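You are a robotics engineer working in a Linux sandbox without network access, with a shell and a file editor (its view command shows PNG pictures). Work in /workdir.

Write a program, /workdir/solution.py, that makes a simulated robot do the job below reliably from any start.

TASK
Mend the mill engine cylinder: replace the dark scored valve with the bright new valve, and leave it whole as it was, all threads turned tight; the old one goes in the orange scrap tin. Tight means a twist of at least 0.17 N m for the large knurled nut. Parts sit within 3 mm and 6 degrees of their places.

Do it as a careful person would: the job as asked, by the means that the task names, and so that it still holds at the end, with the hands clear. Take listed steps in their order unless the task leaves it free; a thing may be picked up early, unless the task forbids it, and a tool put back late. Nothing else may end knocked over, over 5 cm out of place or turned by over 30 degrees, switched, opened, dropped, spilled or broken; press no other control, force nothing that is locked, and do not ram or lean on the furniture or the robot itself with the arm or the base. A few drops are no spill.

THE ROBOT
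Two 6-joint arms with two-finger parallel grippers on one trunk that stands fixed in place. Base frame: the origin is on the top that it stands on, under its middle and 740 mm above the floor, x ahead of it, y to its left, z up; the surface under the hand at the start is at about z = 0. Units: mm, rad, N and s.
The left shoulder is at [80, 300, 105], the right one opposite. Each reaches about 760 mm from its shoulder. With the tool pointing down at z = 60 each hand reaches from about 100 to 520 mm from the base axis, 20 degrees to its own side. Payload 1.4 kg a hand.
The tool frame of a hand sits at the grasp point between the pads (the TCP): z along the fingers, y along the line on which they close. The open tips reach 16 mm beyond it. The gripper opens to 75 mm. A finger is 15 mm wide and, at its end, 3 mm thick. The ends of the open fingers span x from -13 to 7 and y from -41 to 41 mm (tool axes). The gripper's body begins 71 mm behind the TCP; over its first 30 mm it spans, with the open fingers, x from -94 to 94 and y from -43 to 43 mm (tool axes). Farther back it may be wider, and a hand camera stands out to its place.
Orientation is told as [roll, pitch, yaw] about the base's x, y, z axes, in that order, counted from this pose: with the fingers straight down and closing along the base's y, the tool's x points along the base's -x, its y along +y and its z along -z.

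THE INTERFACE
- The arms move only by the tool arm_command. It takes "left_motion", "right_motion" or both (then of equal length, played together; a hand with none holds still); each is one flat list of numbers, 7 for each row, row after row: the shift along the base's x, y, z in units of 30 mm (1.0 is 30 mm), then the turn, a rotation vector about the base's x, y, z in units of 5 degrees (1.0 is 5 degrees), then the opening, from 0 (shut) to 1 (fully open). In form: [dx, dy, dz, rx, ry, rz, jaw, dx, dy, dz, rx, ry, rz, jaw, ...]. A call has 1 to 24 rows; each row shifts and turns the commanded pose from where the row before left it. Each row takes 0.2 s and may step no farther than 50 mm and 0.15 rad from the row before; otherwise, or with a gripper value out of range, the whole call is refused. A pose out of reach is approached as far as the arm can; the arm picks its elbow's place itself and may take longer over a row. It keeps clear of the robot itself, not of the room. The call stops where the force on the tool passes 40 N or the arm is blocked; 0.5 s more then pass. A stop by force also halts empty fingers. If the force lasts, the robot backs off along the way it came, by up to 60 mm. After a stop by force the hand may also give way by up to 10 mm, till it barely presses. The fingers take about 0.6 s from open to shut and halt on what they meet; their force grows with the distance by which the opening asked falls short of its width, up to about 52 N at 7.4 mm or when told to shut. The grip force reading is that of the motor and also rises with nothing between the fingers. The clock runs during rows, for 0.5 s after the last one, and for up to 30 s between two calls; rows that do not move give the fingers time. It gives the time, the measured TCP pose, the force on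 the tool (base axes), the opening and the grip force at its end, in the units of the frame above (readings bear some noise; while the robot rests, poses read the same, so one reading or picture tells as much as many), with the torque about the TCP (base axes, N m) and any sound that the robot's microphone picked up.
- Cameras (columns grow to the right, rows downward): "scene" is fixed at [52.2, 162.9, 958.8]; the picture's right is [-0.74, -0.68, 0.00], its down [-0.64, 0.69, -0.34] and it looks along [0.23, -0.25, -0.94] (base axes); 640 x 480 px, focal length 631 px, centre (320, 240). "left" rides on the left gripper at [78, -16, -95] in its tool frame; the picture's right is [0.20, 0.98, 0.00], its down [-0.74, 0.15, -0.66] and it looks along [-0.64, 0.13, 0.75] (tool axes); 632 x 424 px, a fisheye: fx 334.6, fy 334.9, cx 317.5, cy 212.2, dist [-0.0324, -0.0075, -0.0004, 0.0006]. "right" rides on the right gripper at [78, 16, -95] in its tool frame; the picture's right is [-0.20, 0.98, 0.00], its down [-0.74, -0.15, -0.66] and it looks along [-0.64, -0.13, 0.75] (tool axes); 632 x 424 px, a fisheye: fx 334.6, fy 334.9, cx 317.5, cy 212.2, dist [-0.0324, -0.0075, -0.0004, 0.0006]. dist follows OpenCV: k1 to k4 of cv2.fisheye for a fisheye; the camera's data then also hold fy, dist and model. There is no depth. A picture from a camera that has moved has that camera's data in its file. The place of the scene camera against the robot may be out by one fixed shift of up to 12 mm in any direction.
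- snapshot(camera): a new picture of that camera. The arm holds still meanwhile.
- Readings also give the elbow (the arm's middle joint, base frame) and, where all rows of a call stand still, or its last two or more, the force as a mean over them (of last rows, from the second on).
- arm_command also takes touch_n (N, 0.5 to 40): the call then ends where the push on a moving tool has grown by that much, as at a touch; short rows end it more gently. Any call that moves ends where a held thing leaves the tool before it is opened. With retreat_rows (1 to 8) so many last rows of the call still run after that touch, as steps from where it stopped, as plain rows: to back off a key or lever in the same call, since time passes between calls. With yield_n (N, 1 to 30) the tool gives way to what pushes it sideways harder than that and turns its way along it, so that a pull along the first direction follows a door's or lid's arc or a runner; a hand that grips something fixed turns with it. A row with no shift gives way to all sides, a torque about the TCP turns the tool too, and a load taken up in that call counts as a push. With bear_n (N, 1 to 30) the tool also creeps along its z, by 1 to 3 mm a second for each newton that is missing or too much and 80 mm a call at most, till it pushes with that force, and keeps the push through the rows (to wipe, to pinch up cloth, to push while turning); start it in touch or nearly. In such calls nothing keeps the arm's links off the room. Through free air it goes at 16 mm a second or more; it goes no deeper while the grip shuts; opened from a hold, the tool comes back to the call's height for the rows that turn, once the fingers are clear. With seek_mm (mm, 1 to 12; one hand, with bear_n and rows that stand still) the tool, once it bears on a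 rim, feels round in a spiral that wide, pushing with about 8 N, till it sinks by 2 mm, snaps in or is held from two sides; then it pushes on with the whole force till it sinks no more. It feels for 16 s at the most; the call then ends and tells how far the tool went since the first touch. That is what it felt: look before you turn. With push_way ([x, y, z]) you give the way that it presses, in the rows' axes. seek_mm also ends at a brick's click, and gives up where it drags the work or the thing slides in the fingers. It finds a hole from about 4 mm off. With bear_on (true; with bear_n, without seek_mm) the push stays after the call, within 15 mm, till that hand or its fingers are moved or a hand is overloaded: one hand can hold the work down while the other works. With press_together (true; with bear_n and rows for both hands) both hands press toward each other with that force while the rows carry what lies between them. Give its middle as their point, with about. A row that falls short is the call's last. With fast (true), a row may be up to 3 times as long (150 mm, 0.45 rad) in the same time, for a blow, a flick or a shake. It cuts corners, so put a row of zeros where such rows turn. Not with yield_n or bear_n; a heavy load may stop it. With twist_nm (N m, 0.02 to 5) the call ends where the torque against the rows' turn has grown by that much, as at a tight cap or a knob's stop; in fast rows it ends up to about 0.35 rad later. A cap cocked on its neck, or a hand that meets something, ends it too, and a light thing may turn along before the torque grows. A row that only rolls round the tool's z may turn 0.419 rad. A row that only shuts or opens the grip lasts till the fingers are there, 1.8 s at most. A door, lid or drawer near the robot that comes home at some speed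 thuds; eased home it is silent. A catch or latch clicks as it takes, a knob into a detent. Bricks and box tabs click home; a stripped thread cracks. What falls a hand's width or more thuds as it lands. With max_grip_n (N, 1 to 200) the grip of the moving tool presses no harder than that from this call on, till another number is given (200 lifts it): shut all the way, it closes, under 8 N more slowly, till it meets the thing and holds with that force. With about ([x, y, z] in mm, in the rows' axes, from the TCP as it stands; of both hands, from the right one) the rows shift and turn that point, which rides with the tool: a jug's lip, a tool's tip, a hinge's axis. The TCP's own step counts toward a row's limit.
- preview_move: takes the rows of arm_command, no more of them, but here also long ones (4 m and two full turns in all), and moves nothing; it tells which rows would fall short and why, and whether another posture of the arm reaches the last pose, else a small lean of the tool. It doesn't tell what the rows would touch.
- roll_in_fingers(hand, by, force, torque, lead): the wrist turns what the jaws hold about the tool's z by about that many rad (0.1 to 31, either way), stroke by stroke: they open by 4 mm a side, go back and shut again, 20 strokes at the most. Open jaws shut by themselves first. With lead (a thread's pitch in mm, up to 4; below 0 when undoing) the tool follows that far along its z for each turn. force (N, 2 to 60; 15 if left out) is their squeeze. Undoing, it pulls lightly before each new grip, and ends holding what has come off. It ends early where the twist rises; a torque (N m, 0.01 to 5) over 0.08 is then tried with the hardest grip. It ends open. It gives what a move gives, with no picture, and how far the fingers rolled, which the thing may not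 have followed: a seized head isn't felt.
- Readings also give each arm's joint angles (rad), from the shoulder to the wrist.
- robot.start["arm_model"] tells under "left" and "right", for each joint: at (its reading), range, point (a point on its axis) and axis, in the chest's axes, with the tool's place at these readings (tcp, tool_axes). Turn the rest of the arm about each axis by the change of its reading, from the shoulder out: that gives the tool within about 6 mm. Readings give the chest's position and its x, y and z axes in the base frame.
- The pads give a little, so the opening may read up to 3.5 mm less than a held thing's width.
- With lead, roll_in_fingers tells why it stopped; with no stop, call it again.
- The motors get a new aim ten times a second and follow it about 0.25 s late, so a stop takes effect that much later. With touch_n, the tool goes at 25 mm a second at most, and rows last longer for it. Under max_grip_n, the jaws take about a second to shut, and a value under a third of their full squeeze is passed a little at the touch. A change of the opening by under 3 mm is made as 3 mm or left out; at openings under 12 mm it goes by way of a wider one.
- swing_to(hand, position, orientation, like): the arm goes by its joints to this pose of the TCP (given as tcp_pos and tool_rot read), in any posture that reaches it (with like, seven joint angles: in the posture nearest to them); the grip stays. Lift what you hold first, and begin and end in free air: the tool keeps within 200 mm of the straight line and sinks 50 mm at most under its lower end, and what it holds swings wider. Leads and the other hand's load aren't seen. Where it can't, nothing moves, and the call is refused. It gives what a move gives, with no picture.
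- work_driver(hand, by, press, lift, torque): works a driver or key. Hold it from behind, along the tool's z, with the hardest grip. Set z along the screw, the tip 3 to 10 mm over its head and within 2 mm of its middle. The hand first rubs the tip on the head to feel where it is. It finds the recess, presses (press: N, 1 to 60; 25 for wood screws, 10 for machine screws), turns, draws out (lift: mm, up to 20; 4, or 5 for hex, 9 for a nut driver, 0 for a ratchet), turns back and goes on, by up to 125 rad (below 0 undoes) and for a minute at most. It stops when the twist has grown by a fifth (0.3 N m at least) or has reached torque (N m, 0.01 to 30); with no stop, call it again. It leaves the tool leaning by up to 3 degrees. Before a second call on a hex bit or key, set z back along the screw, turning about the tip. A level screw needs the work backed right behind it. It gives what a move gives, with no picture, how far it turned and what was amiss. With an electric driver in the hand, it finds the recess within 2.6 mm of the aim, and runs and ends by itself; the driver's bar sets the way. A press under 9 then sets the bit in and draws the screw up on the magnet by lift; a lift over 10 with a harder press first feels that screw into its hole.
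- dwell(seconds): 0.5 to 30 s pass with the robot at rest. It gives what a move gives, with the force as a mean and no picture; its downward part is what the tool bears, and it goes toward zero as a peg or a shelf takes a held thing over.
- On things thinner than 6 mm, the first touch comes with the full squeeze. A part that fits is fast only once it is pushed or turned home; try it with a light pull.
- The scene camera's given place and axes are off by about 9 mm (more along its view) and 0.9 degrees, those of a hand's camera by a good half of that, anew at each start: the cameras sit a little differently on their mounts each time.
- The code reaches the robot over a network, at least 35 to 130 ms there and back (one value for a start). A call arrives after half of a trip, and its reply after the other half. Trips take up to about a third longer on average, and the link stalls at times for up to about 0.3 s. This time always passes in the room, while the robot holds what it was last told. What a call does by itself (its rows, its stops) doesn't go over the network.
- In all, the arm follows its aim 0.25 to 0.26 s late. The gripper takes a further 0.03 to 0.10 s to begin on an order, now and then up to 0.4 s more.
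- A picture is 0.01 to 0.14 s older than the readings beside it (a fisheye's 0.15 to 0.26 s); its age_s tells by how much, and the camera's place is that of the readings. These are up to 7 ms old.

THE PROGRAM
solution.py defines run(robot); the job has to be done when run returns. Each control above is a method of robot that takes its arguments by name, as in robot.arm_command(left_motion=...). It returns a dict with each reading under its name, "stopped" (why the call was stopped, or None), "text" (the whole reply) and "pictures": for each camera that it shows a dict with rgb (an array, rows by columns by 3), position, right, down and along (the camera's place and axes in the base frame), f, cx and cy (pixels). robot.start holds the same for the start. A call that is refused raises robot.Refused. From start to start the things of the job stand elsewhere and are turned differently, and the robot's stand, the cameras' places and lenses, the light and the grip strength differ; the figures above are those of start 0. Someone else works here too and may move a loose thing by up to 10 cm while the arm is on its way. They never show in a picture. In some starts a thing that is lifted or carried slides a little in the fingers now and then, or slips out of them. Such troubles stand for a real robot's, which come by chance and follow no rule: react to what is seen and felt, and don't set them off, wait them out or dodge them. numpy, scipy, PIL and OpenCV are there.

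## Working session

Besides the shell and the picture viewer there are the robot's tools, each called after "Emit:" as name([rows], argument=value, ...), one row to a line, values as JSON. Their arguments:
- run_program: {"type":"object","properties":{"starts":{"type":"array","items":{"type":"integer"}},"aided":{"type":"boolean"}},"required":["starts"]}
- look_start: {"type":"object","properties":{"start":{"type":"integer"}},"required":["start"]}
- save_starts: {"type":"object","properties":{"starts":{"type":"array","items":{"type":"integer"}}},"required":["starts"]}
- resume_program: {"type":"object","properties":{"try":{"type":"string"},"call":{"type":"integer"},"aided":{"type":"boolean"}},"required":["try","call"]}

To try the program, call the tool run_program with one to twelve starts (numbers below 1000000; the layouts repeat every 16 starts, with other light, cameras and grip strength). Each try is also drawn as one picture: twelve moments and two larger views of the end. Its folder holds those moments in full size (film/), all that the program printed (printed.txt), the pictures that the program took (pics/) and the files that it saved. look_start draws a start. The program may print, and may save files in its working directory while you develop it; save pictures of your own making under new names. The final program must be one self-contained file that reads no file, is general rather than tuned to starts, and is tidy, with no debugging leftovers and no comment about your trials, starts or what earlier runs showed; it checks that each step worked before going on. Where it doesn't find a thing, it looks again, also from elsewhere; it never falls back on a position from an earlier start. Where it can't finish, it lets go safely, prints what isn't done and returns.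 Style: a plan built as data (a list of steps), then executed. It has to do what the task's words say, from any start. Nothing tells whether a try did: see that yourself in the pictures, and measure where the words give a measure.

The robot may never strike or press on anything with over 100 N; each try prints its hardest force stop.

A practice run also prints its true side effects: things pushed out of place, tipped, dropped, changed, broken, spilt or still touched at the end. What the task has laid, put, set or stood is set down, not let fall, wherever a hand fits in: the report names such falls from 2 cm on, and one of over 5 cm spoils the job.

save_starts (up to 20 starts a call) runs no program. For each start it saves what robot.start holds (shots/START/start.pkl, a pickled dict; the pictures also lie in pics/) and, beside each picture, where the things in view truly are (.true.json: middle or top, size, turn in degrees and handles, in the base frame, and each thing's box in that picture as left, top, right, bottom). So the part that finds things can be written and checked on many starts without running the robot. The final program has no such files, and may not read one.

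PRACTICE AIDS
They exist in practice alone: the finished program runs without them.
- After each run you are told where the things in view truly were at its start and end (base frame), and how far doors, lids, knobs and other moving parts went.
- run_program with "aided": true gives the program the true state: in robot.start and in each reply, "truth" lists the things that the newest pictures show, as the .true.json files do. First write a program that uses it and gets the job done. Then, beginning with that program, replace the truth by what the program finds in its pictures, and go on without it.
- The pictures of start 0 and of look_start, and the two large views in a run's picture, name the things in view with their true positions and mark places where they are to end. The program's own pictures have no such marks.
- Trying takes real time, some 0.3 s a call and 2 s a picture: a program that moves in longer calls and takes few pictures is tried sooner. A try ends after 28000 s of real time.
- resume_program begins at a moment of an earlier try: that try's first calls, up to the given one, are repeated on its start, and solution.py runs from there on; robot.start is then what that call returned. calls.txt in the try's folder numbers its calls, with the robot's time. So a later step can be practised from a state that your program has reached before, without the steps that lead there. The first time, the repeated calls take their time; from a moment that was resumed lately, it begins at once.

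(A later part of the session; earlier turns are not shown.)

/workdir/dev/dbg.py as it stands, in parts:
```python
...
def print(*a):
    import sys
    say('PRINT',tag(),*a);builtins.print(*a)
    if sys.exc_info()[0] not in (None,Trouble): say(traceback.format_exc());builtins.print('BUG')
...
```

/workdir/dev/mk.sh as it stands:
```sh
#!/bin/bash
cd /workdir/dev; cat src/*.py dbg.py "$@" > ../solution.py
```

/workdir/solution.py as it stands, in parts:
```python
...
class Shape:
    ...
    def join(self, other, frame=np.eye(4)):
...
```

Emit:
run_program(starts=[640,641,643,644,645,647,649,650,651,652,654,655])

```text
start 640: the program ran to its end; ended at 970 s after 825 calls; force stops 0; side effects: none; picture: runs/040_start640/film.png
truly, at the start (base frame, mm): bright new valve middle [236.0, -209.0, 21.0], turned 66.0 degrees; blue valve chest middle [240.0, 25.0, 92.0], turned -90.0 degrees; bright chest plate middle [240.0, 25.0, 107.0], turned -90.0 degrees; large knurled nut middle [240.0, 54.0, 118.0], turned -90.0 degrees; large knurled nut middle [240.0, -4.0, 118.0], turned -90.0 degrees; orange scrap tin top [315.0, -175.0, 16.0], turned -90.0 degrees; orange scrap tin middle [315.0, -175.0, 23.0], turned -90.0 degrees; yellow duster middle [279.0, 506.0, 13.0], its own corners [[166.0, 430.0, 1.0], [383.0, 436.0, 1.0], [379.0, 591.0, 1.0], [178.0, 590.0, 1.0]], 40% lying open; valve leaflet middle [565.0, 66.0, 133.0], turned -85.0 degrees; valve repair board middle [295.0, 25.0, 6.0], turned -90.0 degrees; blue mill cylinder middle [240.0, 25.0, 68.0], turned -90.0 degrees
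truly, at the end (base frame, mm): blue valve chest middle [240.0, 26.0, 92.0], turned -90.0 degrees; bright chest plate middle [240.0, 26.0, 107.0], turned -90.0 degrees; large knurled nut middle [240.0, 54.0, 118.0], turned -117.0 degrees; large knurled nut middle [240.0, -4.0, 118.0], turned -88.0 degrees; dark scored valve middle [317.0, -175.0, 25.0], turned -62.0 degrees; orange scrap tin top [315.0, -175.0, 16.0], turned -90.0 degrees; orange scrap tin middle [315.0, -175.0, 23.0], turned -90.0 degrees; yellow duster middle [279.0, 506.0, 13.0], its own corners [[166.0, 430.0, 1.0], [383.0, 436.0, 1.0], [379.0, 591.0, 1.0], [178.0, 590.0, 1.0]], 40% lying open; blue mill cylinder middle [240.0, 25.0, 68.0], turned -90.0 degrees; valve repair board middle [295.0, 25.0, 6.0], turned -90.0 degrees
The cylinder is mended.

start 641: the program ran to its end; ended at 912 s after 733 calls; force stops 0; side effects: none; picture: runs/040_start641/film.png
truly, at the start (base frame, mm): bright new valve middle [191.0, -72.0, 21.0], turned -36.0 degrees; blue valve chest middle [240.0, 125.0, 92.0], turned -90.0 degrees; bright chest plate middle [240.0, 125.0, 107.0], turned -90.0 degrees; large knurled nut middle [240.0, 154.0, 118.0], turned -90.0 degrees; large knurled nut middle [240.0, 96.0, 118.0], turned -90.0 degrees; orange scrap tin top [315.0, -75.0, 16.0], turned -90.0 degrees; valve repair board middle [295.0, 125.0, 6.0], turned -90.0 degrees; valve leaflet middle [556.0, 118.0, 133.0], turned -88.0 degrees; blue mill cylinder middle [240.0, 125.0, 68.0], turned -90.0 degrees; orange scrap tin middle [315.0, -75.0, 23.0], turned -90.0 degrees; yellow duster middle [279.0, 606.0, 13.0], its own corners [[166.0, 530.0, 1.0], [383.0, 536.0, 1.0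], [379.0, 691.0, 1.0], [178.0, 690.0, 1.0]], 40% lying open
truly, at the end (base frame, mm): blue valve chest middle [240.0, 126.0, 92.0], turned -90.0 degrees; bright chest plate middle [240.0, 126.0, 107.0], turned -90.0 degrees; large knurled nut middle [240.0, 154.0, 118.0], turned -88.0 degrees; large knurled nut middle [240.0, 96.0, 118.0], turned -125.0 degrees; dark scored valve middle [314.0, -76.0, 25.0], turned -56.0 degrees; orange scrap tin top [315.0, -75.0, 16.0], turned -90.0 degrees; blue mill cylinder middle [240.0, 125.0, 68.0], turned -90.0 degrees; valve repair board middle [295.0, 125.0, 6.0], turned -90.0 degrees; orange scrap tin middle [315.0, -75.0, 23.0], turned -90.0 degrees
The cylinder is mended.

start 643: the program ran to its end; ended at 1040 s after 876 calls; force stops 0; side effects: none; picture: runs/040_start643/film.png
truly, at the start (base frame, mm): bright new valve middle [204.0, 56.0, 9.0], turned -177.0 degrees; blue valve chest middle [290.0, 75.0, 92.0], turned -90.0 degrees; bright chest plate middle [290.0, 75.0, 107.0], turned -90.0 degrees; large knurled nut middle [290.0, 104.0, 118.0], turned -90.0 degrees; large knurled nut middle [290.0, 46.0, 118.0], turned -90.0 degrees; orange scrap tin top [365.0, -125.0, 16.0], turned -90.0 degrees; orange scrap tin middle [365.0, -125.0, 23.0], turned -90.0 degrees; valve repair board middle [345.0, 75.0, 6.0], turned -90.0 degrees; blue mill cylinder middle [290.0, 75.0, 68.0], turned -90.0 degrees; yellow duster middle [329.0, 556.0, 13.0], its own corners [[216.0, 480.0, 1.0], [433.0, 486.0, 1.0], [429.0, 641.0, 1.0], [228.0, 640.0, 1.0]], 40% lying open; valve leaflet middle [619.0, 103.0, 133.0], turned -89.0 degrees
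truly, at the end (base frame, mm): blue valve chest middle [290.0, 76.0, 92.0], turned -90.0 degrees; bright chest plate middle [291.0, 76.0, 107.0], turned -90.0 degrees; large knurled nut middle [290.0, 105.0, 118.0], turned -113.0 degrees; large knurled nut middle [290.0, 47.0, 118.0], turned -98.0 degrees; dark scored valve middle [368.0, -126.0, 25.0], turned -52.0 degrees; orange scrap tin top [365.0, -125.0, 16.0], turned -90.0 degrees; orange scrap tin middle [365.0, -125.0, 23.0], turned -90.0 degrees; blue mill cylinder middle [290.0, 76.0, 68.0], turned -90.0 degrees; valve repair board middle [345.0, 75.0, 6.0], turned -90.0 degrees
screw_on: the front nut is not where it should be
The cylinder is mended.

start 644: the program ran to its end; ended at 913 s after 819 calls; force stops 0; side effects: none; picture: runs/040_start644/film.png
truly, at the start (base frame, mm): bright new valve middle [187.0, -82.0, 9.0], turned -33.0 degrees; blue valve chest middle [290.0, 75.0, 92.0], turned -90.0 degrees; bright chest plate middle [290.0, 75.0, 107.0], turned -90.0 degrees; large knurled nut middle [290.0, 104.0, 118.0], turned -90.0 degrees; large knurled nut middle [290.0, 46.0, 118.0], turned -90.0 degrees; orange scrap tin top [361.0, -89.0, 16.0], turned -62.0 degrees; orange scrap tin middle [361.0, -89.0, 23.0], turned -62.0 degrees; valve repair board middle [345.0, 75.0, 6.0], turned -90.0 degrees; blue mill cylinder middle [290.0, 75.0, 68.0], turned -90.0 degrees; valve leaflet middle [621.0, 149.0, 133.0], turned -91.0 degrees; yellow duster middle [329.0, 556.0, 13.0], its own corners [[216.0, 480.0, 1.0], [433.0, 486.0, 1.0], [429.0, 641.0, 1.0], [228.0, 640.0, 1.0]], 40% lying open
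truly, at the end (base frame, mm): blue valve chest middle [290.0, 75.0, 92.0], turned -90.0 degrees; bright chest plate middle [290.0, 75.0, 107.0], turned -91.0 degrees; large knurled nut middle [290.0, 104.0, 118.0], turned -109.0 degrees; large knurled nut middle [290.0, 46.0, 118.0], turned -110.0 degrees; dark scored valve middle [360.0, -91.0, 25.0], turned -52.0 degrees; orange scrap tin top [361.0, -89.0, 16.0], turned -62.0 degrees; blue mill cylinder middle [290.0, 75.0, 68.0], turned -90.0 degrees; orange scrap tin middle [361.0, -89.0, 23.0], turned -62.0 degrees; yellow duster middle [329.0, 556.0, 13.0], its own corners [[216.0, 480.0, 1.0], [433.0, 486.0, 1.0], [429.0, 641.0, 1.0], [228.0, 640.0, 1.0]], 40% lying open; valve repair board middle [345.0, 75.0, 6.0], turned -90.0 degrees
The cylinder is mended.

start 645: the program ran to its end; ended at 1008 s after 815 calls; force stops 0; side effects: none; picture: runs/040_start645/film.png
truly, at the start (base frame, mm): bright new valve middle [197.0, -118.0, 11.0], turned 110.0 degrees; blue valve chest middle [290.0, 75.0, 92.0], turned -90.0 degrees; bright chest plate middle [290.0, 75.0, 107.0], turned -90.0 degrees; large knurled nut middle [290.0, 104.0, 118.0], turned -90.0 degrees; large knurled nut middle [290.0, 46.0, 118.0], turned -90.0 degrees; orange scrap tin top [365.0, -125.0, 16.0], turned -90.0 degrees; orange scrap tin middle [365.0, -125.0, 23.0], turned -90.0 degrees; valve repair board middle [345.0, 75.0, 6.0], turned -90.0 degrees; blue mill cylinder middle [290.0, 75.0, 68.0], turned -90.0 degrees; yellow duster middle [329.0, 556.0, 13.0], its own corners [[216.0, 480.0, 1.0], [433.0, 486.0, 1.0], [429.0, 641.0, 1.0], [228.0, 640.0, 1.0]], 40% lying open; valve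 leaflet middle [613.0, 42.0, 133.0], turned -94.0 degrees
truly, at the end (base frame, mm): blue valve chest middle [290.0, 76.0, 92.0], turned -90.0 degrees; bright chest plate middle [290.0, 76.0, 107.0], turned -90.0 degrees; large knurled nut middle [290.0, 46.0, 118.0], turned -115.0 degrees; dark scored valve middle [366.0, -128.0, 25.0], turned -55.0 degrees; orange scrap tin top [365.0, -125.0, 16.0], turned -90.0 degrees; blue mill cylinder middle [290.0, 75.0, 68.0], turned -90.0 degrees; orange scrap tin middle [365.0, -125.0, 23.0], turned -90.0 degrees; valve repair board middle [345.0, 75.0, 6.0], turned -90.0 degrees
The cylinder is mended.

start 647: the program ran to its end; ended at 1165 s after 992 calls; force stops 0; side effects: none; picture: runs/040_start647/film.png
truly, at the start (base frame, mm): bright new valve middle [181.0, -44.0, 9.0], turned 11.0 degrees; blue valve chest middle [290.0, 75.0, 92.0], turned -90.0 degrees; bright chest plate middle [290.0, 75.0, 107.0], turned -90.0 degrees; large knurled nut middle [290.0, 104.0, 118.0], turned -90.0 degrees; large knurled nut middle [290.0, 46.0, 118.0], turned -90.0 degrees; orange scrap tin top [365.0, -125.0, 16.0], turned -90.0 degrees; orange scrap tin middle [365.0, -125.0, 23.0], turned -90.0 degrees; valve repair board middle [345.0, 75.0, 6.0], turned -90.0 degrees; blue mill cylinder middle [290.0, 75.0, 68.0], turned -90.0 degrees; yellow duster middle [329.0, 556.0, 13.0], its own corners [[216.0, 480.0, 1.0], [433.0, 486.0, 1.0], [429.0, 641.0, 1.0], [228.0, 640.0, 1.0]], 40% lying open; valve leaflet middle [615.0, 51.0, 133.0], turned -86.0 degrees
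truly, at the end (base frame, mm): blue valve chest middle [290.0, 76.0, 92.0], turned -90.0 degrees; bright chest plate middle [290.0, 76.0, 107.0], turned -90.0 degrees; dark scored valve middle [368.0, -127.0, 25.0], turned -55.0 degrees; orange scrap tin top [365.0, -125.0, 16.0], turned -90.0 degrees; blue mill cylinder middle [290.0, 75.0, 68.0], turned -90.0 degrees; orange scrap tin middle [365.0, -125.0, 23.0], turned -90.0 degrees; valve repair board middle [345.0, 75.0, 6.0], turned -90.0 degrees; yellow duster middle [329.0, 556.0, 13.0], its own corners [[216.0, 480.0, 1.0], [433.0, 486.0, 1.0], [429.0, 641.0, 1.0], [228.0, 640.0, 1.0]], 40% lying open
The cylinder is mended.

start 649: the program ran to its end; ended at 942 s after 830 calls; force stops 0; side effects: none; picture: runs/040_start649/film.png
truly, at the start (base frame, mm): bright new valve middle [208.0, -19.0, 15.0], turned -138.0 degrees; blue valve chest middle [290.0, 75.0, 92.0], turned -90.0 degrees; bright chest plate middle [290.0, 75.0, 107.0], turned -90.0 degrees; large knurled nut middle [290.0, 104.0, 118.0], turned -90.0 degrees; large knurled nut middle [290.0, 46.0, 118.0], turned -90.0 degrees; orange scrap tin top [357.0, -78.0, 16.0], turned 170.0 degrees; orange scrap tin middle [357.0, -78.0, 23.0], turned 170.0 degrees; valve repair board middle [345.0, 75.0, 6.0], turned -90.0 degrees; blue mill cylinder middle [290.0, 75.0, 68.0], turned -90.0 degrees; yellow duster middle [329.0, 556.0, 13.0], its own corners [[216.0, 480.0, 1.0], [433.0, 486.0, 1.0], [429.0, 641.0, 1.0], [228.0, 640.0, 1.0]], 40% lying open; valve leaflet middle [617.0, 80.0, 133.0], turned -91.0 degrees
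truly, at the end (base frame, mm): blue valve chest middle [290.0, 76.0, 92.0], turned -90.0 degrees; bright chest plate middle [290.0, 76.0, 107.0], turned -90.0 degrees; large knurled nut middle [290.0, 105.0, 118.0], turned -115.0 degrees; large knurled nut middle [290.0, 47.0, 118.0], turned -117.0 degrees; dark scored valve middle [355.0, -77.0, 25.0], turned -51.0 degrees; orange scrap tin top [357.0, -78.0, 16.0], turned 170.0 degrees; blue mill cylinder middle [290.0, 76.0, 68.0], turned -90.0 degrees; orange scrap tin middle [357.0, -78.0, 23.0], turned 170.0 degrees; yellow duster middle [329.0, 556.0, 13.0], its own corners [[216.0, 480.0, 1.0], [433.0, 486.0, 1.0], [429.0, 641.0, 1.0], [228.0, 640.0, 1.0]], 40% lying open; valve repair board middle [345.0, 75.0, 6.0], turned -90.0 degrees
The cylinder is mended.

start 650: the program ran to its end; ended at 904 s after 795 calls; force stops 0; side effects: none; picture: runs/040_start650/film.png
truly, at the start (base frame, mm): bright new valve middle [243.0, 16.0, 21.0], turned 50.0 degrees; blue valve chest middle [290.0, 125.0, 92.0], turned -90.0 degrees; bright chest plate middle [290.0, 125.0, 107.0], turned -90.0 degrees; large knurled nut middle [290.0, 154.0, 118.0], turned -90.0 degrees; large knurled nut middle [290.0, 96.0, 118.0], turned -90.0 degrees; orange scrap tin top [365.0, -75.0, 16.0], turned -90.0 degrees; valve repair board middle [345.0, 125.0, 6.0], turned -90.0 degrees; blue mill cylinder middle [290.0, 125.0, 68.0], turned -90.0 degrees; valve leaflet middle [611.0, 170.0, 133.0], turned -95.0 degrees; orange scrap tin middle [365.0, -75.0, 23.0], turned -90.0 degrees; yellow duster middle [329.0, 606.0, 13.0], its own corners [[216.0, 530.0, 1.0], [433.0, 536.0, 1.0],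 [429.0, 691.0, 1.0], [228.0, 690.0, 1.0]], 40% lying open
truly, at the end (base frame, mm): blue valve chest middle [290.0, 125.0, 92.0], turned -90.0 degrees; bright chest plate middle [290.0, 125.0, 107.0], turned -90.0 degrees; large knurled nut middle [290.0, 154.0, 118.0], turned -120.0 degrees; large knurled nut middle [290.0, 96.0, 118.0], turned -120.0 degrees; dark scored valve middle [367.0, -76.0, 25.0], turned -49.0 degrees; orange scrap tin top [365.0, -75.0, 16.0], turned -90.0 degrees; blue mill cylinder middle [290.0, 125.0, 68.0], turned -90.0 degrees; valve repair board middle [345.0, 125.0, 6.0], turned -90.0 degrees; orange scrap tin middle [365.0, -75.0, 23.0], turned -90.0 degrees
The cylinder is mended.

start 651: the program ran to its end; ended at 938 s after 800 calls; force stops 0; side effects: none; picture: runs/040_start651/film.png
truly, at the start (base frame, mm): bright new valve middle [130.0, -130.0, 21.0], turned -99.0 degrees; blue valve chest middle [190.0, 25.0, 92.0], turned -90.0 degrees; bright chest plate middle [190.0, 25.0, 107.0], turned -90.0 degrees; large knurled nut middle [190.0, 54.0, 118.0], turned -90.0 degrees; large knurled nut middle [190.0, -4.0, 118.0], turned -90.0 degrees; orange scrap tin top [265.0, -175.0, 16.0], turned -90.0 degrees; orange scrap tin middle [265.0, -175.0, 23.0], turned -90.0 degrees; valve leaflet middle [512.0, 64.0, 133.0], turned -87.0 degrees; yellow duster middle [229.0, 506.0, 13.0], its own corners [[116.0, 430.0, 1.0], [333.0, 436.0, 1.0], [329.0, 591.0, 1.0], [128.0, 590.0, 1.0]], 40% lying open; valve repair board middle [245.0, 25.0, 6.0], turned -90.0 degrees; blue mill cylinder middle [190.0, 25.0, 68.0], turned -90.0 degrees
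truly, at the end (base frame, mm): blue valve chest middle [190.0, 26.0, 92.0], turned -91.0 degrees; bright chest plate middle [190.0, 26.0, 107.0], turned -90.0 degrees; large knurled nut middle [190.0, 54.0, 118.0], turned -115.0 degrees; large knurled nut middle [190.0, -4.0, 118.0], turned -124.0 degrees; dark scored valve middle [269.0, -177.0, 25.0], turned -66.0 degrees; orange scrap tin top [265.0, -175.0, 16.0], turned -90.0 degrees; orange scrap tin middle [265.0, -175.0, 23.0], turned -90.0 degrees; yellow duster middle [229.0, 506.0, 13.0], its own corners [[116.0, 430.0, 1.0], [333.0, 436.0, 1.0], [329.0, 591.0, 1.0], [128.0, 590.0, 1.0]], 40% lying open; blue mill cylinder middle [190.0, 25.0, 68.0], turned -90.0 degrees; valve leaflet middle [512.0, 64.0, 133.0], turned -87.0 degrees
The cylinder is mended.

start 652: the program ran to its end; ended at 870 s after 712 calls; force stops 0; side effects: none; picture: runs/040_start652/film.png
truly, at the start (base frame, mm): bright new valve middle [222.0, -71.0, 21.0], turned -17.0 degrees; blue valve chest middle [290.0, 75.0, 92.0], turned -90.0 degrees; bright chest plate middle [290.0, 75.0, 107.0], turned -90.0 degrees; large knurled nut middle [290.0, 104.0, 118.0], turned -90.0 degrees; large knurled nut middle [290.0, 46.0, 118.0], turned -90.0 degrees; orange scrap tin top [365.0, -125.0, 16.0], turned -90.0 degrees; orange scrap tin middle [365.0, -125.0, 23.0], turned -90.0 degrees; valve repair board middle [345.0, 75.0, 6.0], turned -90.0 degrees; blue mill cylinder middle [290.0, 75.0, 68.0], turned -90.0 degrees; valve leaflet middle [618.0, 111.0, 133.0], turned -89.0 degrees; yellow duster middle [329.0, 556.0, 13.0], its own corners [[216.0, 480.0, 1.0], [433.0, 486.0, 1.0],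 [429.0, 641.0, 1.0], [228.0, 640.0, 1.0]], 40% lying open
truly, at the end (base frame, mm): blue valve chest middle [290.0, 76.0, 92.0], turned -90.0 degrees; bright chest plate middle [291.0, 75.0, 107.0], turned -90.0 degrees; large knurled nut middle [290.0, 104.0, 118.0], turned -115.0 degrees; large knurled nut middle [290.0, 46.0, 118.0], turned -87.0 degrees; dark scored valve middle [365.0, -126.0, 25.0], turned -55.0 degrees; orange scrap tin top [365.0, -125.0, 16.0], turned -90.0 degrees; blue mill cylinder middle [290.0, 75.0, 68.0], turned -90.0 degrees; orange scrap tin middle [365.0, -125.0, 23.0], turned -90.0 degrees; valve repair board middle [345.0, 75.0, 6.0], turned -90.0 degrees
The cylinder is mended.

start 654: the program ran to its end; ended at 901 s after 780 calls; force stops 0; side effects: none; picture: runs/040_start654/film.png
truly, at the start (base frame, mm): bright new valve middle [228.0, -97.0, 21.0], turned 62.0 degrees; blue valve chest middle [290.0, 125.0, 92.0], turned -90.0 degrees; bright chest plate middle [290.0, 125.0, 107.0], turned -90.0 degrees; large knurled nut middle [290.0, 154.0, 118.0], turned -90.0 degrees; large knurled nut middle [290.0, 96.0, 118.0], turned -90.0 degrees; orange scrap tin top [356.0, -26.0, 16.0], turned -3.0 degrees; valve repair board middle [345.0, 125.0, 6.0], turned -90.0 degrees; blue mill cylinder middle [290.0, 125.0, 68.0], turned -90.0 degrees; valve leaflet middle [610.0, 139.0, 133.0], turned -88.0 degrees; orange scrap tin middle [356.0, -26.0, 23.0], turned -3.0 degrees; yellow duster middle [329.0, 606.0, 13.0], its own corners [[216.0, 530.0, 1.0], [433.0, 536.0, 1.0], [429.0, 691.0, 1.0], [228.0, 690.0, 1.0]], 40% lying open
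truly, at the end (base frame, mm): blue valve chest middle [290.0, 126.0, 92.0], turned -91.0 degrees; bright chest plate middle [290.0, 126.0, 107.0], turned -91.0 degrees; large knurled nut middle [290.0, 154.0, 118.0], turned -119.0 degrees; large knurled nut middle [290.0, 96.0, 118.0], turned -120.0 degrees; dark scored valve middle [358.0, -28.0, 25.0], turned -46.0 degrees; orange scrap tin top [356.0, -26.0, 16.0], turned -3.0 degrees; blue mill cylinder middle [290.0, 125.0, 68.0], turned -90.0 degrees; valve repair board middle [345.0, 125.0, 6.0], turned -90.0 degrees
The cylinder is mended.

start 655: the program ran to its end; ended at 906 s after 803 calls; force stops 0; side effects: none; picture: runs/040_start655/film.png
truly, at the start (base frame, mm): bright new valve middle [129.0, 16.0, 9.0], turned -61.0 degrees; blue valve chest middle [240.0, 175.0, 92.0], turned -90.0 degrees; bright chest plate middle [240.0, 175.0, 107.0], turned -90.0 degrees; large knurled nut middle [240.0, 204.0, 118.0], turned -90.0 degrees; large knurled nut middle [240.0, 146.0, 118.0], turned -90.0 degrees; orange scrap tin top [315.0, -25.0, 16.0], turned -90.0 degrees; valve leaflet middle [554.0, 300.0, 133.0], turned -88.0 degrees; valve repair board middle [295.0, 175.0, 6.0], turned -90.0 degrees; blue mill cylinder middle [240.0, 175.0, 68.0], turned -90.0 degrees; orange scrap tin middle [315.0, -25.0, 23.0], turned -90.0 degrees; yellow duster middle [279.0, 656.0, 13.0], its own corners [[166.0, 580.0, 1.0], [383.0, 586.0, 1.0], [379.0, 741.0, 1.0], [178.0, 740.0, 1.0]], 40% lying open
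truly, at the end (base frame, mm): blue valve chest middle [240.0, 176.0, 92.0], turned -91.0 degrees; bright chest plate middle [240.0, 176.0, 107.0], turned -91.0 degrees; large knurled nut middle [240.0, 205.0, 118.0], turned -86.0 degrees; large knurled nut middle [240.0, 147.0, 118.0], turned -123.0 degrees; dark scored valve middle [317.0, -27.0, 25.0], turned -50.0 degrees; orange scrap tin top [315.0, -25.0, 16.0], turned -90.0 degrees; blue mill cylinder middle [240.0, 176.0, 68.0], turned -90.0 degrees; valve repair board middle [295.0, 175.0, 6.0], turned -90.0 degrees; valve leaflet middle [554.0, 300.0, 133.0], turned -88.0 degrees
The cylinder is mended.
```

```bash
cd /workdir; python dev/endpics.py 040; python dev/valvepics.py 040; cat /tmp/undo.py; for s in 640 641 643 645 647 652 655; do tail -1 runs/040_start$s/calls.txt; done
```

```text
640 ['424_left.json', '466_left.json', '503_left.json']
641 ['362_left.json', '407_left.json', '445_left.json', '627_left.json']
643 ['370_left.json', '396_left.json', '435_left.json', '500_left.json', '738_left.json']
644 ['393_left.json', '439_left.json', '511_left.json']
645 ['411_left.json', '454_left.json', '498_left.json']
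647 ['574_left.json', '615_left.json', '661_left.json']
649 ['422_left.json', '463_left.json', '515_left.json']
650 ['390_left.json', '434_left.json', '484_left.json']
651 ['423_left.json', '471_left.json', '512_left.json']
652 ['375_left.json', '415_left.json', '455_left.json']
654 ['379_left.json', '426_left.json', '494_left.json']
655 ['376_left.json', '419_left.json', '472_left.json']
MODEL={'left': {'at': [0.00873, 0.44523, 0.0, 1.28893, 1.42175, 1.56399, 0.011], 'range': [[-2.58309, 3.01942], [-1.53589, 2.05949], [0.0, 0.0], [0.03491, 3.05433], [-1.53589, 1.53589], [0.03491, 3.10669], [-2.05949, 2.05949]], 'point': [[60.0, 300.0, -40.9], [80.0, 299.8, 0.0], [80.0, 299.8, 0.0], [193.7, 298.8, 238.3], [445.2, 296.6, 257.7], [483.6, 296.3, 183.1], [443.6, 296.4, 148.4]], 'axis': [[0.0, 0.0, -1.0], [0.0088, 1.0, 0.0], [0.0, 0.0, 0.0], [0.0088, 1.0, 0.0], [0.0088, 1.0, 0.0], [0.9999, -0.0088, -0.0142], [0.0142, 0.0067, 0.9999]], 'slides': [False, False, False, False, False, False, False], 'tcp': [397.8, 295.4, 18.0], 'tool_axes': [[-0.9999, -0.0022, 0.0143], [-0.0023, 1.0, -0.0066], [-0.0142, -0.0067, -0.9999]]}, 'right': {'at': [0.0089, 0.46234, 0.0, 1.2521, 1.45211, 1.56434, 0.00733], 'range': [[-2.58309, 3.01942], [-1.53589, 2.05949], [0.0, 0.0], [0.03491, 3.05433], [-1.53589, 1.53589], [0.03491, 3.10669], [-2.05949, 2.05949]], 'point': [[60.0, -300.0, -40.9], [80.0, -299.8, 0.0], [80.0, -299.8, 0.0], [197.8, -298.7, 236.3], [448.8, -296.5, 260.6], [486.4, -296.2, 185.7], [446.1, -296.3, 151.4]], 'axis': [[0.0, 0.0, 1.0], [-0.009, 1.0, 0.0], [0.0, 0.0, 0.0], [-0.009, 1.0, 0.0], [-0.009, 1.0, 0.0], [-0.9996, -0.009, 0.0251], [-0.0251, 0.0062, -0.9997]], 'slides': [False, False, False, False, False, False, False], 'tcp': [398.8, -295.6, 21.5], 'tool_axes': [[-0.9997, -0.0017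, 0.0251], [-0.0015, 1.0, 0.0063], [-0.0251, 0.0062, -0.9997]]}}

def run(robot):
    RB[0]=R=Spy(robot);tr()
    R.start=dict(robot.start);R.start.setdefault('arm_model',MODEL)
    R.start['pictures']={c:robot.snapshot(camera=c)['pictures'][c] for c in ('left','right')}
    try:
        B=Bench(R);find_cylinder(B,None);A=B.main;engage(B,A)
        for name in ('rear nut','front nut'):
            nut=B.parts[name];low,high=stroke_ends(A,nut);h=nut.seat[2,3]+nut.grip_depth;yaw=(low+high)/2-0.6
            straddle(B,A,nut,h,yaw);close_on(A,nut,2*nut.radius)
            for k in range(45):
                _follow(A,arc(A,nut.seat[:3,3],(yaw,yaw+0.03),(h,h)));yaw+=0.03
                say('UNDO',name,k,'hand %.1f'%(A.heading(A.tool)/DEG),'Tz %.2f'%A.torque[2],[(t['centre'][1],t['centre'][2],t['yaw']) for t in R.truth if 'nut' in t['name'] and 'centre' in t])
            A.set_jaw(NUT_OPENING,relax=True);A.slide(A.lifted(A.tool,25),6)
    except Exception: say(traceback.format_exc());builtins.print(traceback.format_exc()[-300:])
825 969.9 s arm_command
733 911.5 s arm_command
876 1039.7 s arm_command
815 1008.0 s arm_command
992 1164.9 s arm_command
712 869.6 s arm_command
803 905.5 s arm_command
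```

View /tmp/end.png

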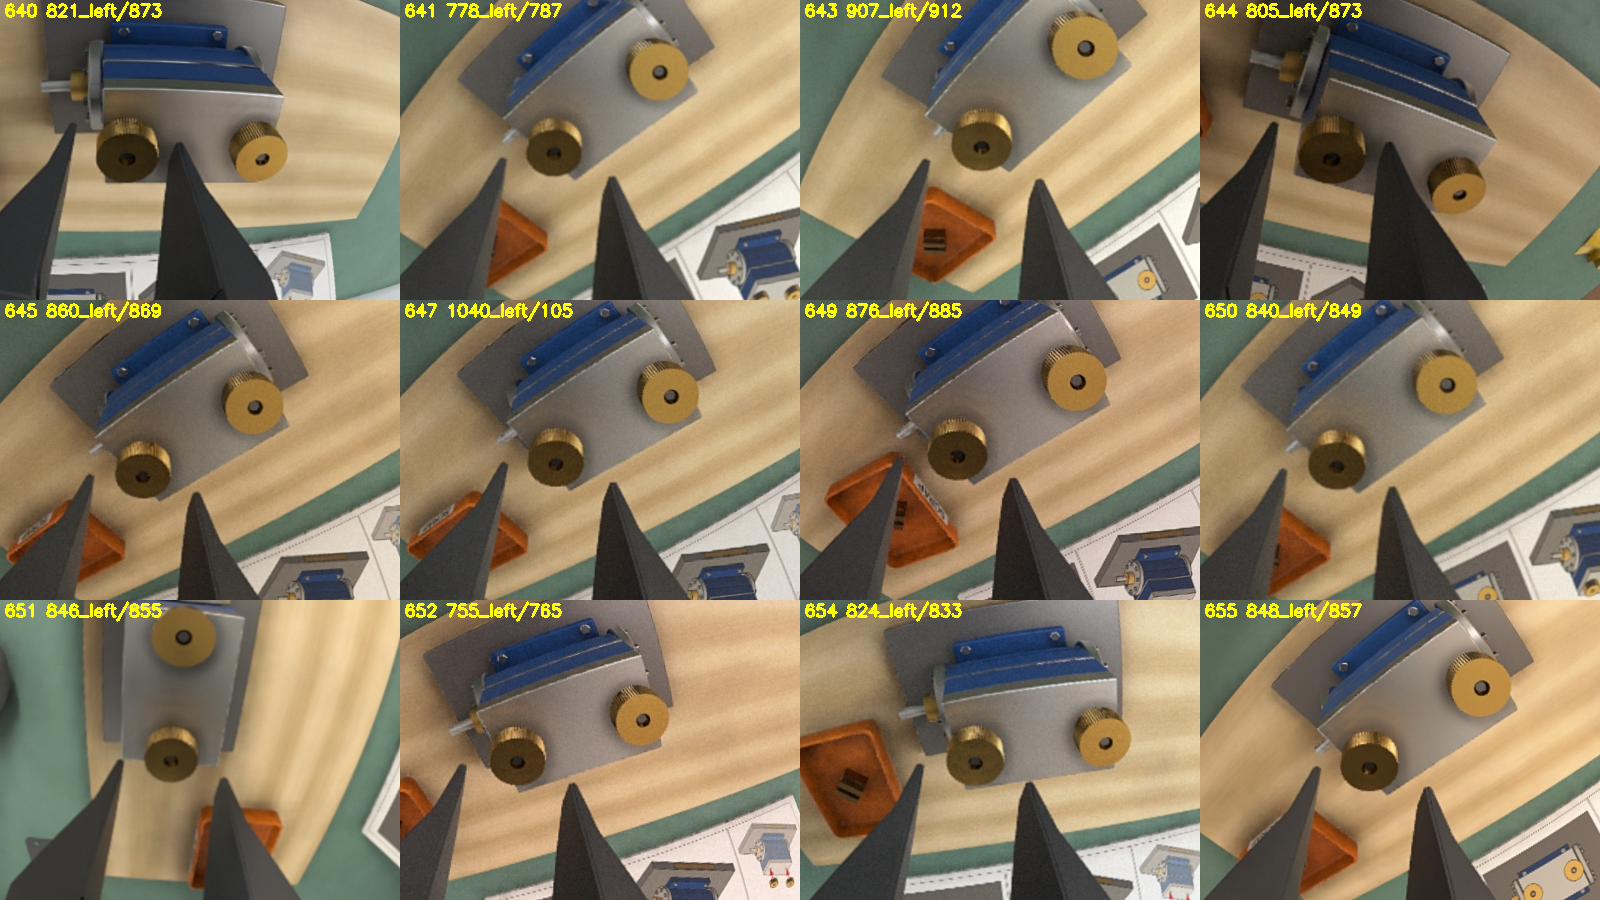

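View /tmp/valve.png

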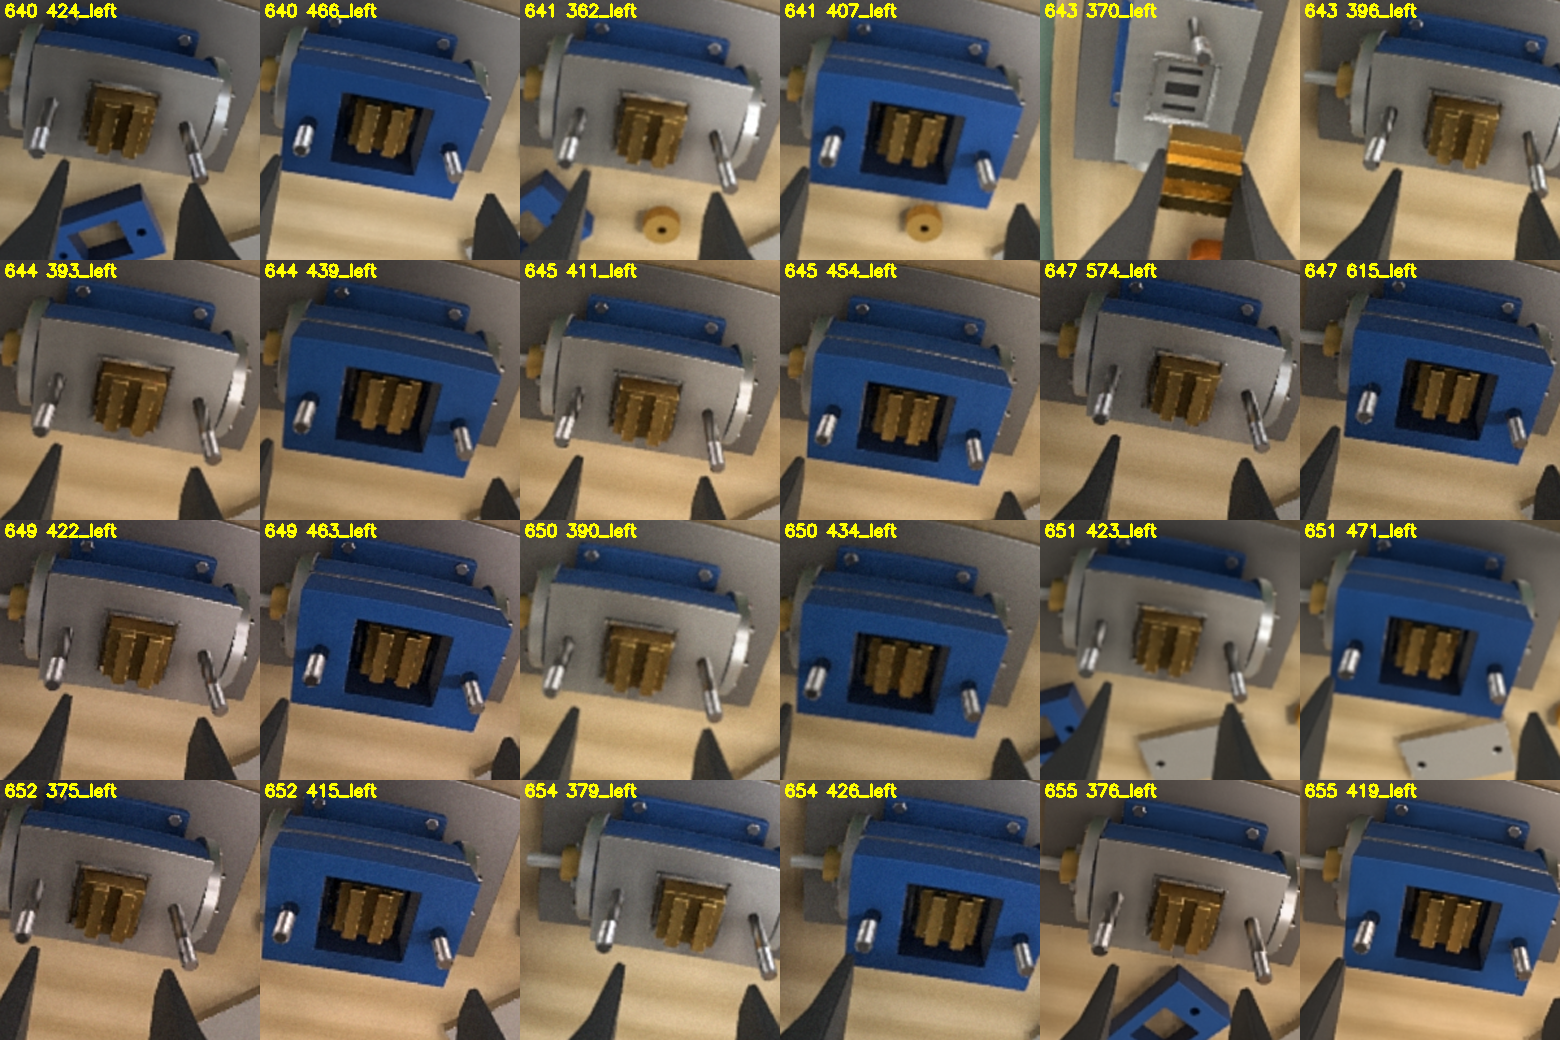

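```bash
cd /workdir; dev/mk.sh /tmp/undo.py
```

```text
(no output)
```

Emit:
resume_program(try="040_start655", call=803, aided=true)

```text
start 655: the program ran to its end; ended at 1019 s after 126 calls; force stops 0; side effects: none; picture: runs/041_start655/film.png
truly, at the start (base frame, mm): bright new valve middle [129.0, 16.0, 9.0], turned -61.0 degrees; blue valve chest middle [240.0, 175.0, 92.0], turned -90.0 degrees; bright chest plate middle [240.0, 175.0, 107.0], turned -90.0 degrees; large knurled nut middle [240.0, 204.0, 118.0], turned -90.0 degrees; large knurled nut middle [240.0, 146.0, 118.0], turned -90.0 degrees; orange scrap tin top [315.0, -25.0, 16.0], turned -90.0 degrees; valve leaflet middle [554.0, 300.0, 133.0], turned -88.0 degrees; valve repair board middle [295.0, 175.0, 6.0], turned -90.0 degrees; blue mill cylinder middle [240.0, 175.0, 68.0], turned -90.0 degrees; orange scrap tin middle [315.0, -25.0, 23.0], turned -90.0 degrees; yellow duster middle [279.0, 656.0, 13.0], its own corners [[166.0, 580.0, 1.0], [383.0, 586.0, 1.0], [379.0, 741.0, 1.0], [178.0, 740.0, 1.0]], 40% lying open
truly, at the end (base frame, mm): blue valve chest middle [240.0, 175.0, 92.0], turned -91.0 degrees; bright chest plate middle [240.0, 175.0, 107.0], turned -91.0 degrees; large knurled nut middle [240.0, 204.0, 119.0], turned -15.0 degrees; large knurled nut middle [240.0, 146.0, 119.0], turned -73.0 degrees; dark scored valve middle [317.0, -27.0, 25.0], turned -50.0 degrees; orange scrap tin top [315.0, -25.0, 16.0], turned -90.0 degrees; blue mill cylinder middle [240.0, 175.0, 68.0], turned -90.0 degrees; valve repair board middle [295.0, 175.0, 6.0], turned -90.0 degrees; orange scrap tin middle [315.0, -25.0, 23.0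], turned -90.0 degrees; valve leaflet middle [554.0, 300.0, 133.0], turned -88.0 degrees
```

Emit:
resume_program(try="040_start643", call=876, aided=true)

```text
start 643: the program ran to its end; ended at 1168 s after 132 calls; force stops 0; side effects: none; picture: runs/042_start643/film.png
truly, at the start (base frame, mm): bright new valve middle [204.0, 56.0, 9.0], turned -177.0 degrees; blue valve chest middle [290.0, 75.0, 92.0], turned -90.0 degrees; bright chest plate middle [290.0, 75.0, 107.0], turned -90.0 degrees; large knurled nut middle [290.0, 104.0, 118.0], turned -90.0 degrees; large knurled nut middle [290.0, 46.0, 118.0], turned -90.0 degrees; orange scrap tin top [365.0, -125.0, 16.0], turned -90.0 degrees; orange scrap tin middle [365.0, -125.0, 23.0], turned -90.0 degrees; valve repair board middle [345.0, 75.0, 6.0], turned -90.0 degrees; blue mill cylinder middle [290.0, 75.0, 68.0], turned -90.0 degrees; yellow duster middle [329.0, 556.0, 13.0], its own corners [[216.0, 480.0, 1.0], [433.0, 486.0, 1.0], [429.0, 641.0, 1.0], [228.0, 640.0, 1.0]], 40% lying open; valve leaflet middle [619.0, 103.0, 133.0], turned -89.0 degrees
truly, at the end (base frame, mm): blue valve chest middle [290.0, 76.0, 92.0], turned -90.0 degrees; bright chest plate middle [290.0, 76.0, 107.0], turned -90.0 degrees; large knurled nut middle [290.0, 105.0, 119.0], turned -55.0 degrees; large knurled nut middle [290.0, 47.0, 119.0], turned -39.0 degrees; dark scored valve middle [368.0, -126.0, 25.0], turned -52.0 degrees; orange scrap tin top [365.0, -125.0, 16.0], turned -90.0 degrees; blue mill cylinder middle [290.0, 76.0, 68.0], turned -90.0 degrees; valve repair board middle [345.0, 75.0, 6.0], turned -90.0 degrees; orange scrap tin middle [365.0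, -125.0, 23.0], turned -90.0 degrees; valve leaflet middle [619.0, 103.0, 133.0], turned -89.0 degrees
```

Emit:
resume_program(try="040_start652", call=712, aided=true)

```text
start 652: the program ran to its end; ended at 994 s after 133 calls; force stops 0; side effects: none; picture: runs/043_start652/film.png
truly, at the start (base frame, mm): bright new valve middle [222.0, -71.0, 21.0], turned -17.0 degrees; blue valve chest middle [290.0, 75.0, 92.0], turned -90.0 degrees; bright chest plate middle [290.0, 75.0, 107.0], turned -90.0 degrees; large knurled nut middle [290.0, 104.0, 118.0], turned -90.0 degrees; large knurled nut middle [290.0, 46.0, 118.0], turned -90.0 degrees; orange scrap tin top [365.0, -125.0, 16.0], turned -90.0 degrees; orange scrap tin middle [365.0, -125.0, 23.0], turned -90.0 degrees; valve repair board middle [345.0, 75.0, 6.0], turned -90.0 degrees; blue mill cylinder middle [290.0, 75.0, 68.0], turned -90.0 degrees; valve leaflet middle [618.0, 111.0, 133.0], turned -89.0 degrees; yellow duster middle [329.0, 556.0, 13.0], its own corners [[216.0, 480.0, 1.0], [433.0, 486.0, 1.0], [429.0, 641.0, 1.0], [228.0, 640.0, 1.0]], 40% lying open
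truly, at the end (base frame, mm): blue valve chest middle [290.0, 75.0, 92.0], turned -90.0 degrees; bright chest plate middle [290.0, 75.0, 107.0], turned -90.0 degrees; large knurled nut middle [290.0, 104.0, 119.0], turned -37.0 degrees; large knurled nut middle [290.0, 46.0, 119.0], turned -25.0 degrees; dark scored valve middle [365.0, -126.0, 25.0], turned -55.0 degrees; orange scrap tin top [365.0, -125.0, 16.0], turned -90.0 degrees; blue mill cylinder middle [290.0, 75.0, 68.0], turned -90.0 degrees; valve repair board middle [345.0, 75.0, 6.0], turned -90.0 degrees; orange scrap tin middle [365.0, -125.0, 23.0], turned -90.0 degrees; valve leaflet middle [618.0, 111.0, 133.0], turned -89.0 degrees
```

Emit:
resume_program(try="040_start647", call=992, aided=true)

```text
start 647: the program ran to its end; ended at 1171 s after 7 calls; force stops 0; side effects: none; picture: runs/044_start647/film.png
truly, at the start (base frame, mm): bright new valve middle [181.0, -44.0, 9.0], turned 11.0 degrees; blue valve chest middle [290.0, 75.0, 92.0], turned -90.0 degrees; bright chest plate middle [290.0, 75.0, 107.0], turned -90.0 degrees; large knurled nut middle [290.0, 104.0, 118.0], turned -90.0 degrees; large knurled nut middle [290.0, 46.0, 118.0], turned -90.0 degrees; orange scrap tin top [365.0, -125.0, 16.0], turned -90.0 degrees; orange scrap tin middle [365.0, -125.0, 23.0], turned -90.0 degrees; valve repair board middle [345.0, 75.0, 6.0], turned -90.0 degrees; blue mill cylinder middle [290.0, 75.0, 68.0], turned -90.0 degrees; yellow duster middle [329.0, 556.0, 13.0], its own corners [[216.0, 480.0, 1.0], [433.0, 486.0, 1.0], [429.0, 641.0, 1.0], [228.0, 640.0, 1.0]], 40% lying open; valve leaflet middle [615.0, 51.0, 133.0], turned -86.0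 degrees
truly, at the end (base frame, mm): dark scored valve middle [368.0, -127.0, 25.0], turned -55.0 degrees; orange scrap tin top [365.0, -125.0, 16.0], turned -90.0 degrees
ent call last):
  File "solution.py", line 2205, in run
    B=Bench(R);find_cylinder(B,None);A=B.main;engage(B,A)
               ~~~~~~~~~~~~~^^^^^^^^
  File "solution.py", line 1711, in find_cylinder
    raise Trouble("no camera shows the cylinder")
<run_path>.Trouble: no camera shows the cylinder
```

```bash
cd /workdir; cp dev/old/final_040.py solution.py; md5sum solution.py; for r in 041_start655 042_start643 043_start652; do for n in rear front; do echo "$r $n"; grep "UNDO $n" runs/$r/log.txt | sed -E 's/UNDO [a-z]+ nut //' | python -c "
import sys,re
out=[]
for l in sys.stdin:
    m=re.match(r'(\d+) hand (\S+) Tz (\S+) (.*)',l);T=eval(m[4])
    T=sorted(T,key=lambda t:-t[0]); t=T[0] if '$n'=='rear' else T[-1]
    out.append('%s@%.0f'%(m[3],t[2]) if T else m[3])
print(' '.join(out))"; done; done
```

```text
b5794e66a372b9bd2b250c5426cec53b  solution.py
041_start655 rear
-0.11@-86 -0.26@-86 -0.27@-85 -0.27@-85 -0.25@-85 -0.36@-85 -0.33@-83 -0.30@-81 -0.29@-79 -0.29@-77 -0.25@-75 -0.25@-73 -0.20@-71 -0.16@-69 -0.15@-67 -0.14@-65 -0.13@-64 -0.13@-62 -0.11@-60 -0.11@-58 -0.09@-57 -0.08@-55 -0.04@-53 -0.06@-51 -0.07@-50 -0.01@-48 -0.01@-46 -0.05@-44 -0.05@-43 -0.03@-41 -0.04@-39 -0.05@-38 -0.01@-36 -0.03@-34 -0.02@-33 -0.03@-31 -0.04@-29 -0.02@-27 -0.05@-26 -0.05@-24 -0.06@-22 -0.04@-20 -0.03@-19 -0.02@-17 -0.04@-15
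041_start655 front
-0.26@-123 -0.24@-123 -0.23@-123 -0.28@-123 -0.33@-122 -0.40@-122 -0.44@-122 -0.47@-122 -0.44@-121 -0.38@-121 -0.39@-121 -0.33@-121 -0.32@-120 -0.31@-120 -0.27@-120 -0.29@-120 -0.28@-120 -0.35@-119 -0.41@-119 -0.44@-118 -0.42@-117 -0.37@-115 -0.37@-113 -0.32@-111 -0.30@-109 -0.27@-108 -0.28@-106 -0.35@-104 -0.25@-102 -0.19@-100 -0.28@-98 -0.27@-97 -0.21@-95 -0.16@-93 -0.15@-91 -0.17@-89 -0.09@-88 -0.10@-86 -0.11@-84 -0.12@-82 -0.06@-81 -0.07@-79 -0.03@-77 -0.06@-76 -0.04@-73
042_start643 rear
-0.15@-113 -0.29@-113 -0.43@-113 -0.32@-112 -0.30@-112 -0.28@-112 -0.21@-112 -0.14@-112 -0.08@-112 -0.22@-111 -0.16@-111 -0.24@-111 -0.31@-111 -0.35@-110 -0.32@-109 -0.24@-107 -0.23@-105 -0.25@-103 -0.24@-101 -0.23@-99 -0.17@-97 -0.12@-95 -0.20@-94 -0.10@-92 -0.13@-90 -0.13@-88 -0.12@-87 -0.10@-85 -0.08@-83 -0.08@-81 -0.04@-80 -0.07@-77 -0.03@-76 -0.05@-74 -0.03@-73 -0.06@-70 -0.04@-69 -0.03@-68 -0.05@-66 -0.02@-64 -0.03@-63 -0.03@-60 -0.04@-59 -0.07@-57 -0.04@-55
042_start643 front
-0.23@-97 -0.24@-97 -0.31@-97 -0.34@-97 -0.36@-97 -0.34@-96 -0.22@-96 -0.20@-96 -0.23@-96 -0.18@-96 -0.31@-96 -0.34@-95 -0.41@-95 -0.37@-94 -0.33@-92 -0.33@-90 -0.30@-88 -0.26@-86 -0.24@-85 -0.23@-83 -0.24@-81 -0.21@-79 -0.13@-77 -0.18@-75 -0.13@-74 -0.10@-72 -0.18@-70 -0.12@-68 -0.09@-67 -0.10@-65 -0.12@-63 -0.06@-61 -0.03@-59 -0.08@-58 -0.05@-56 -0.06@-54 -0.05@-53 0.00@-50 -0.11@-49 -0.06@-47 -0.06@-46 -0.03@-44 -0.05@-42 -0.08@-41 -0.05@-39
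043_start652 rear
-0.16@-115 -0.33@-115 -0.36@-113 -0.38@-111 -0.33@-110 -0.32@-107 -0.30@-106 -0.29@-104 -0.24@-102 -0.20@-100 -0.20@-97 -0.16@-96 -0.21@-94 -0.17@-92 -0.11@-90 -0.14@-88 -0.13@-86 -0.10@-84 -0.07@-83 -0.04@-81 -0.06@-79 -0.03@-77 -0.02@-76 -0.02@-74 -0.06@-72 -0.02@-71 -0.06@-69 -0.02@-67 -0.03@-65 -0.02@-64 -0.07@-62 -0.07@-60 -0.06@-59 -0.05@-57 -0.02@-55 -0.02@-53 -0.04@-51 -0.04@-50 -0.06@-48 -0.07@-46 -0.02@-44 -0.06@-42 -0.03@-41 -0.08@-39 -0.05@-37
043_start652 front
-0.14@-87 -0.26@-86 -0.29@-86 -0.22@-86 -0.21@-86 -0.18@-86 -0.22@-86 -0.27@-86 -0.32@-85 -0.35@-85 -0.41@-85 -0.43@-84 -0.43@-82 -0.46@-80 -0.41@-78 -0.33@-76 -0.25@-73 -0.27@-72 -0.28@-70 -0.21@-68 -0.25@-66 -0.19@-64 -0.17@-62 -0.11@-61 -0.12@-59 -0.15@-57 -0.13@-55 -0.07@-54 -0.13@-52 -0.08@-50 -0.09@-48 -0.03@-47 -0.04@-45 -0.03@-43 -0.05@-41 -0.06@-40 -0.09@-38 -0.08@-36 -0.04@-35 -0.08@-34 -0.03@-32 -0.06@-30 -0.05@-28 -0.05@-27 -0.08@-25
```

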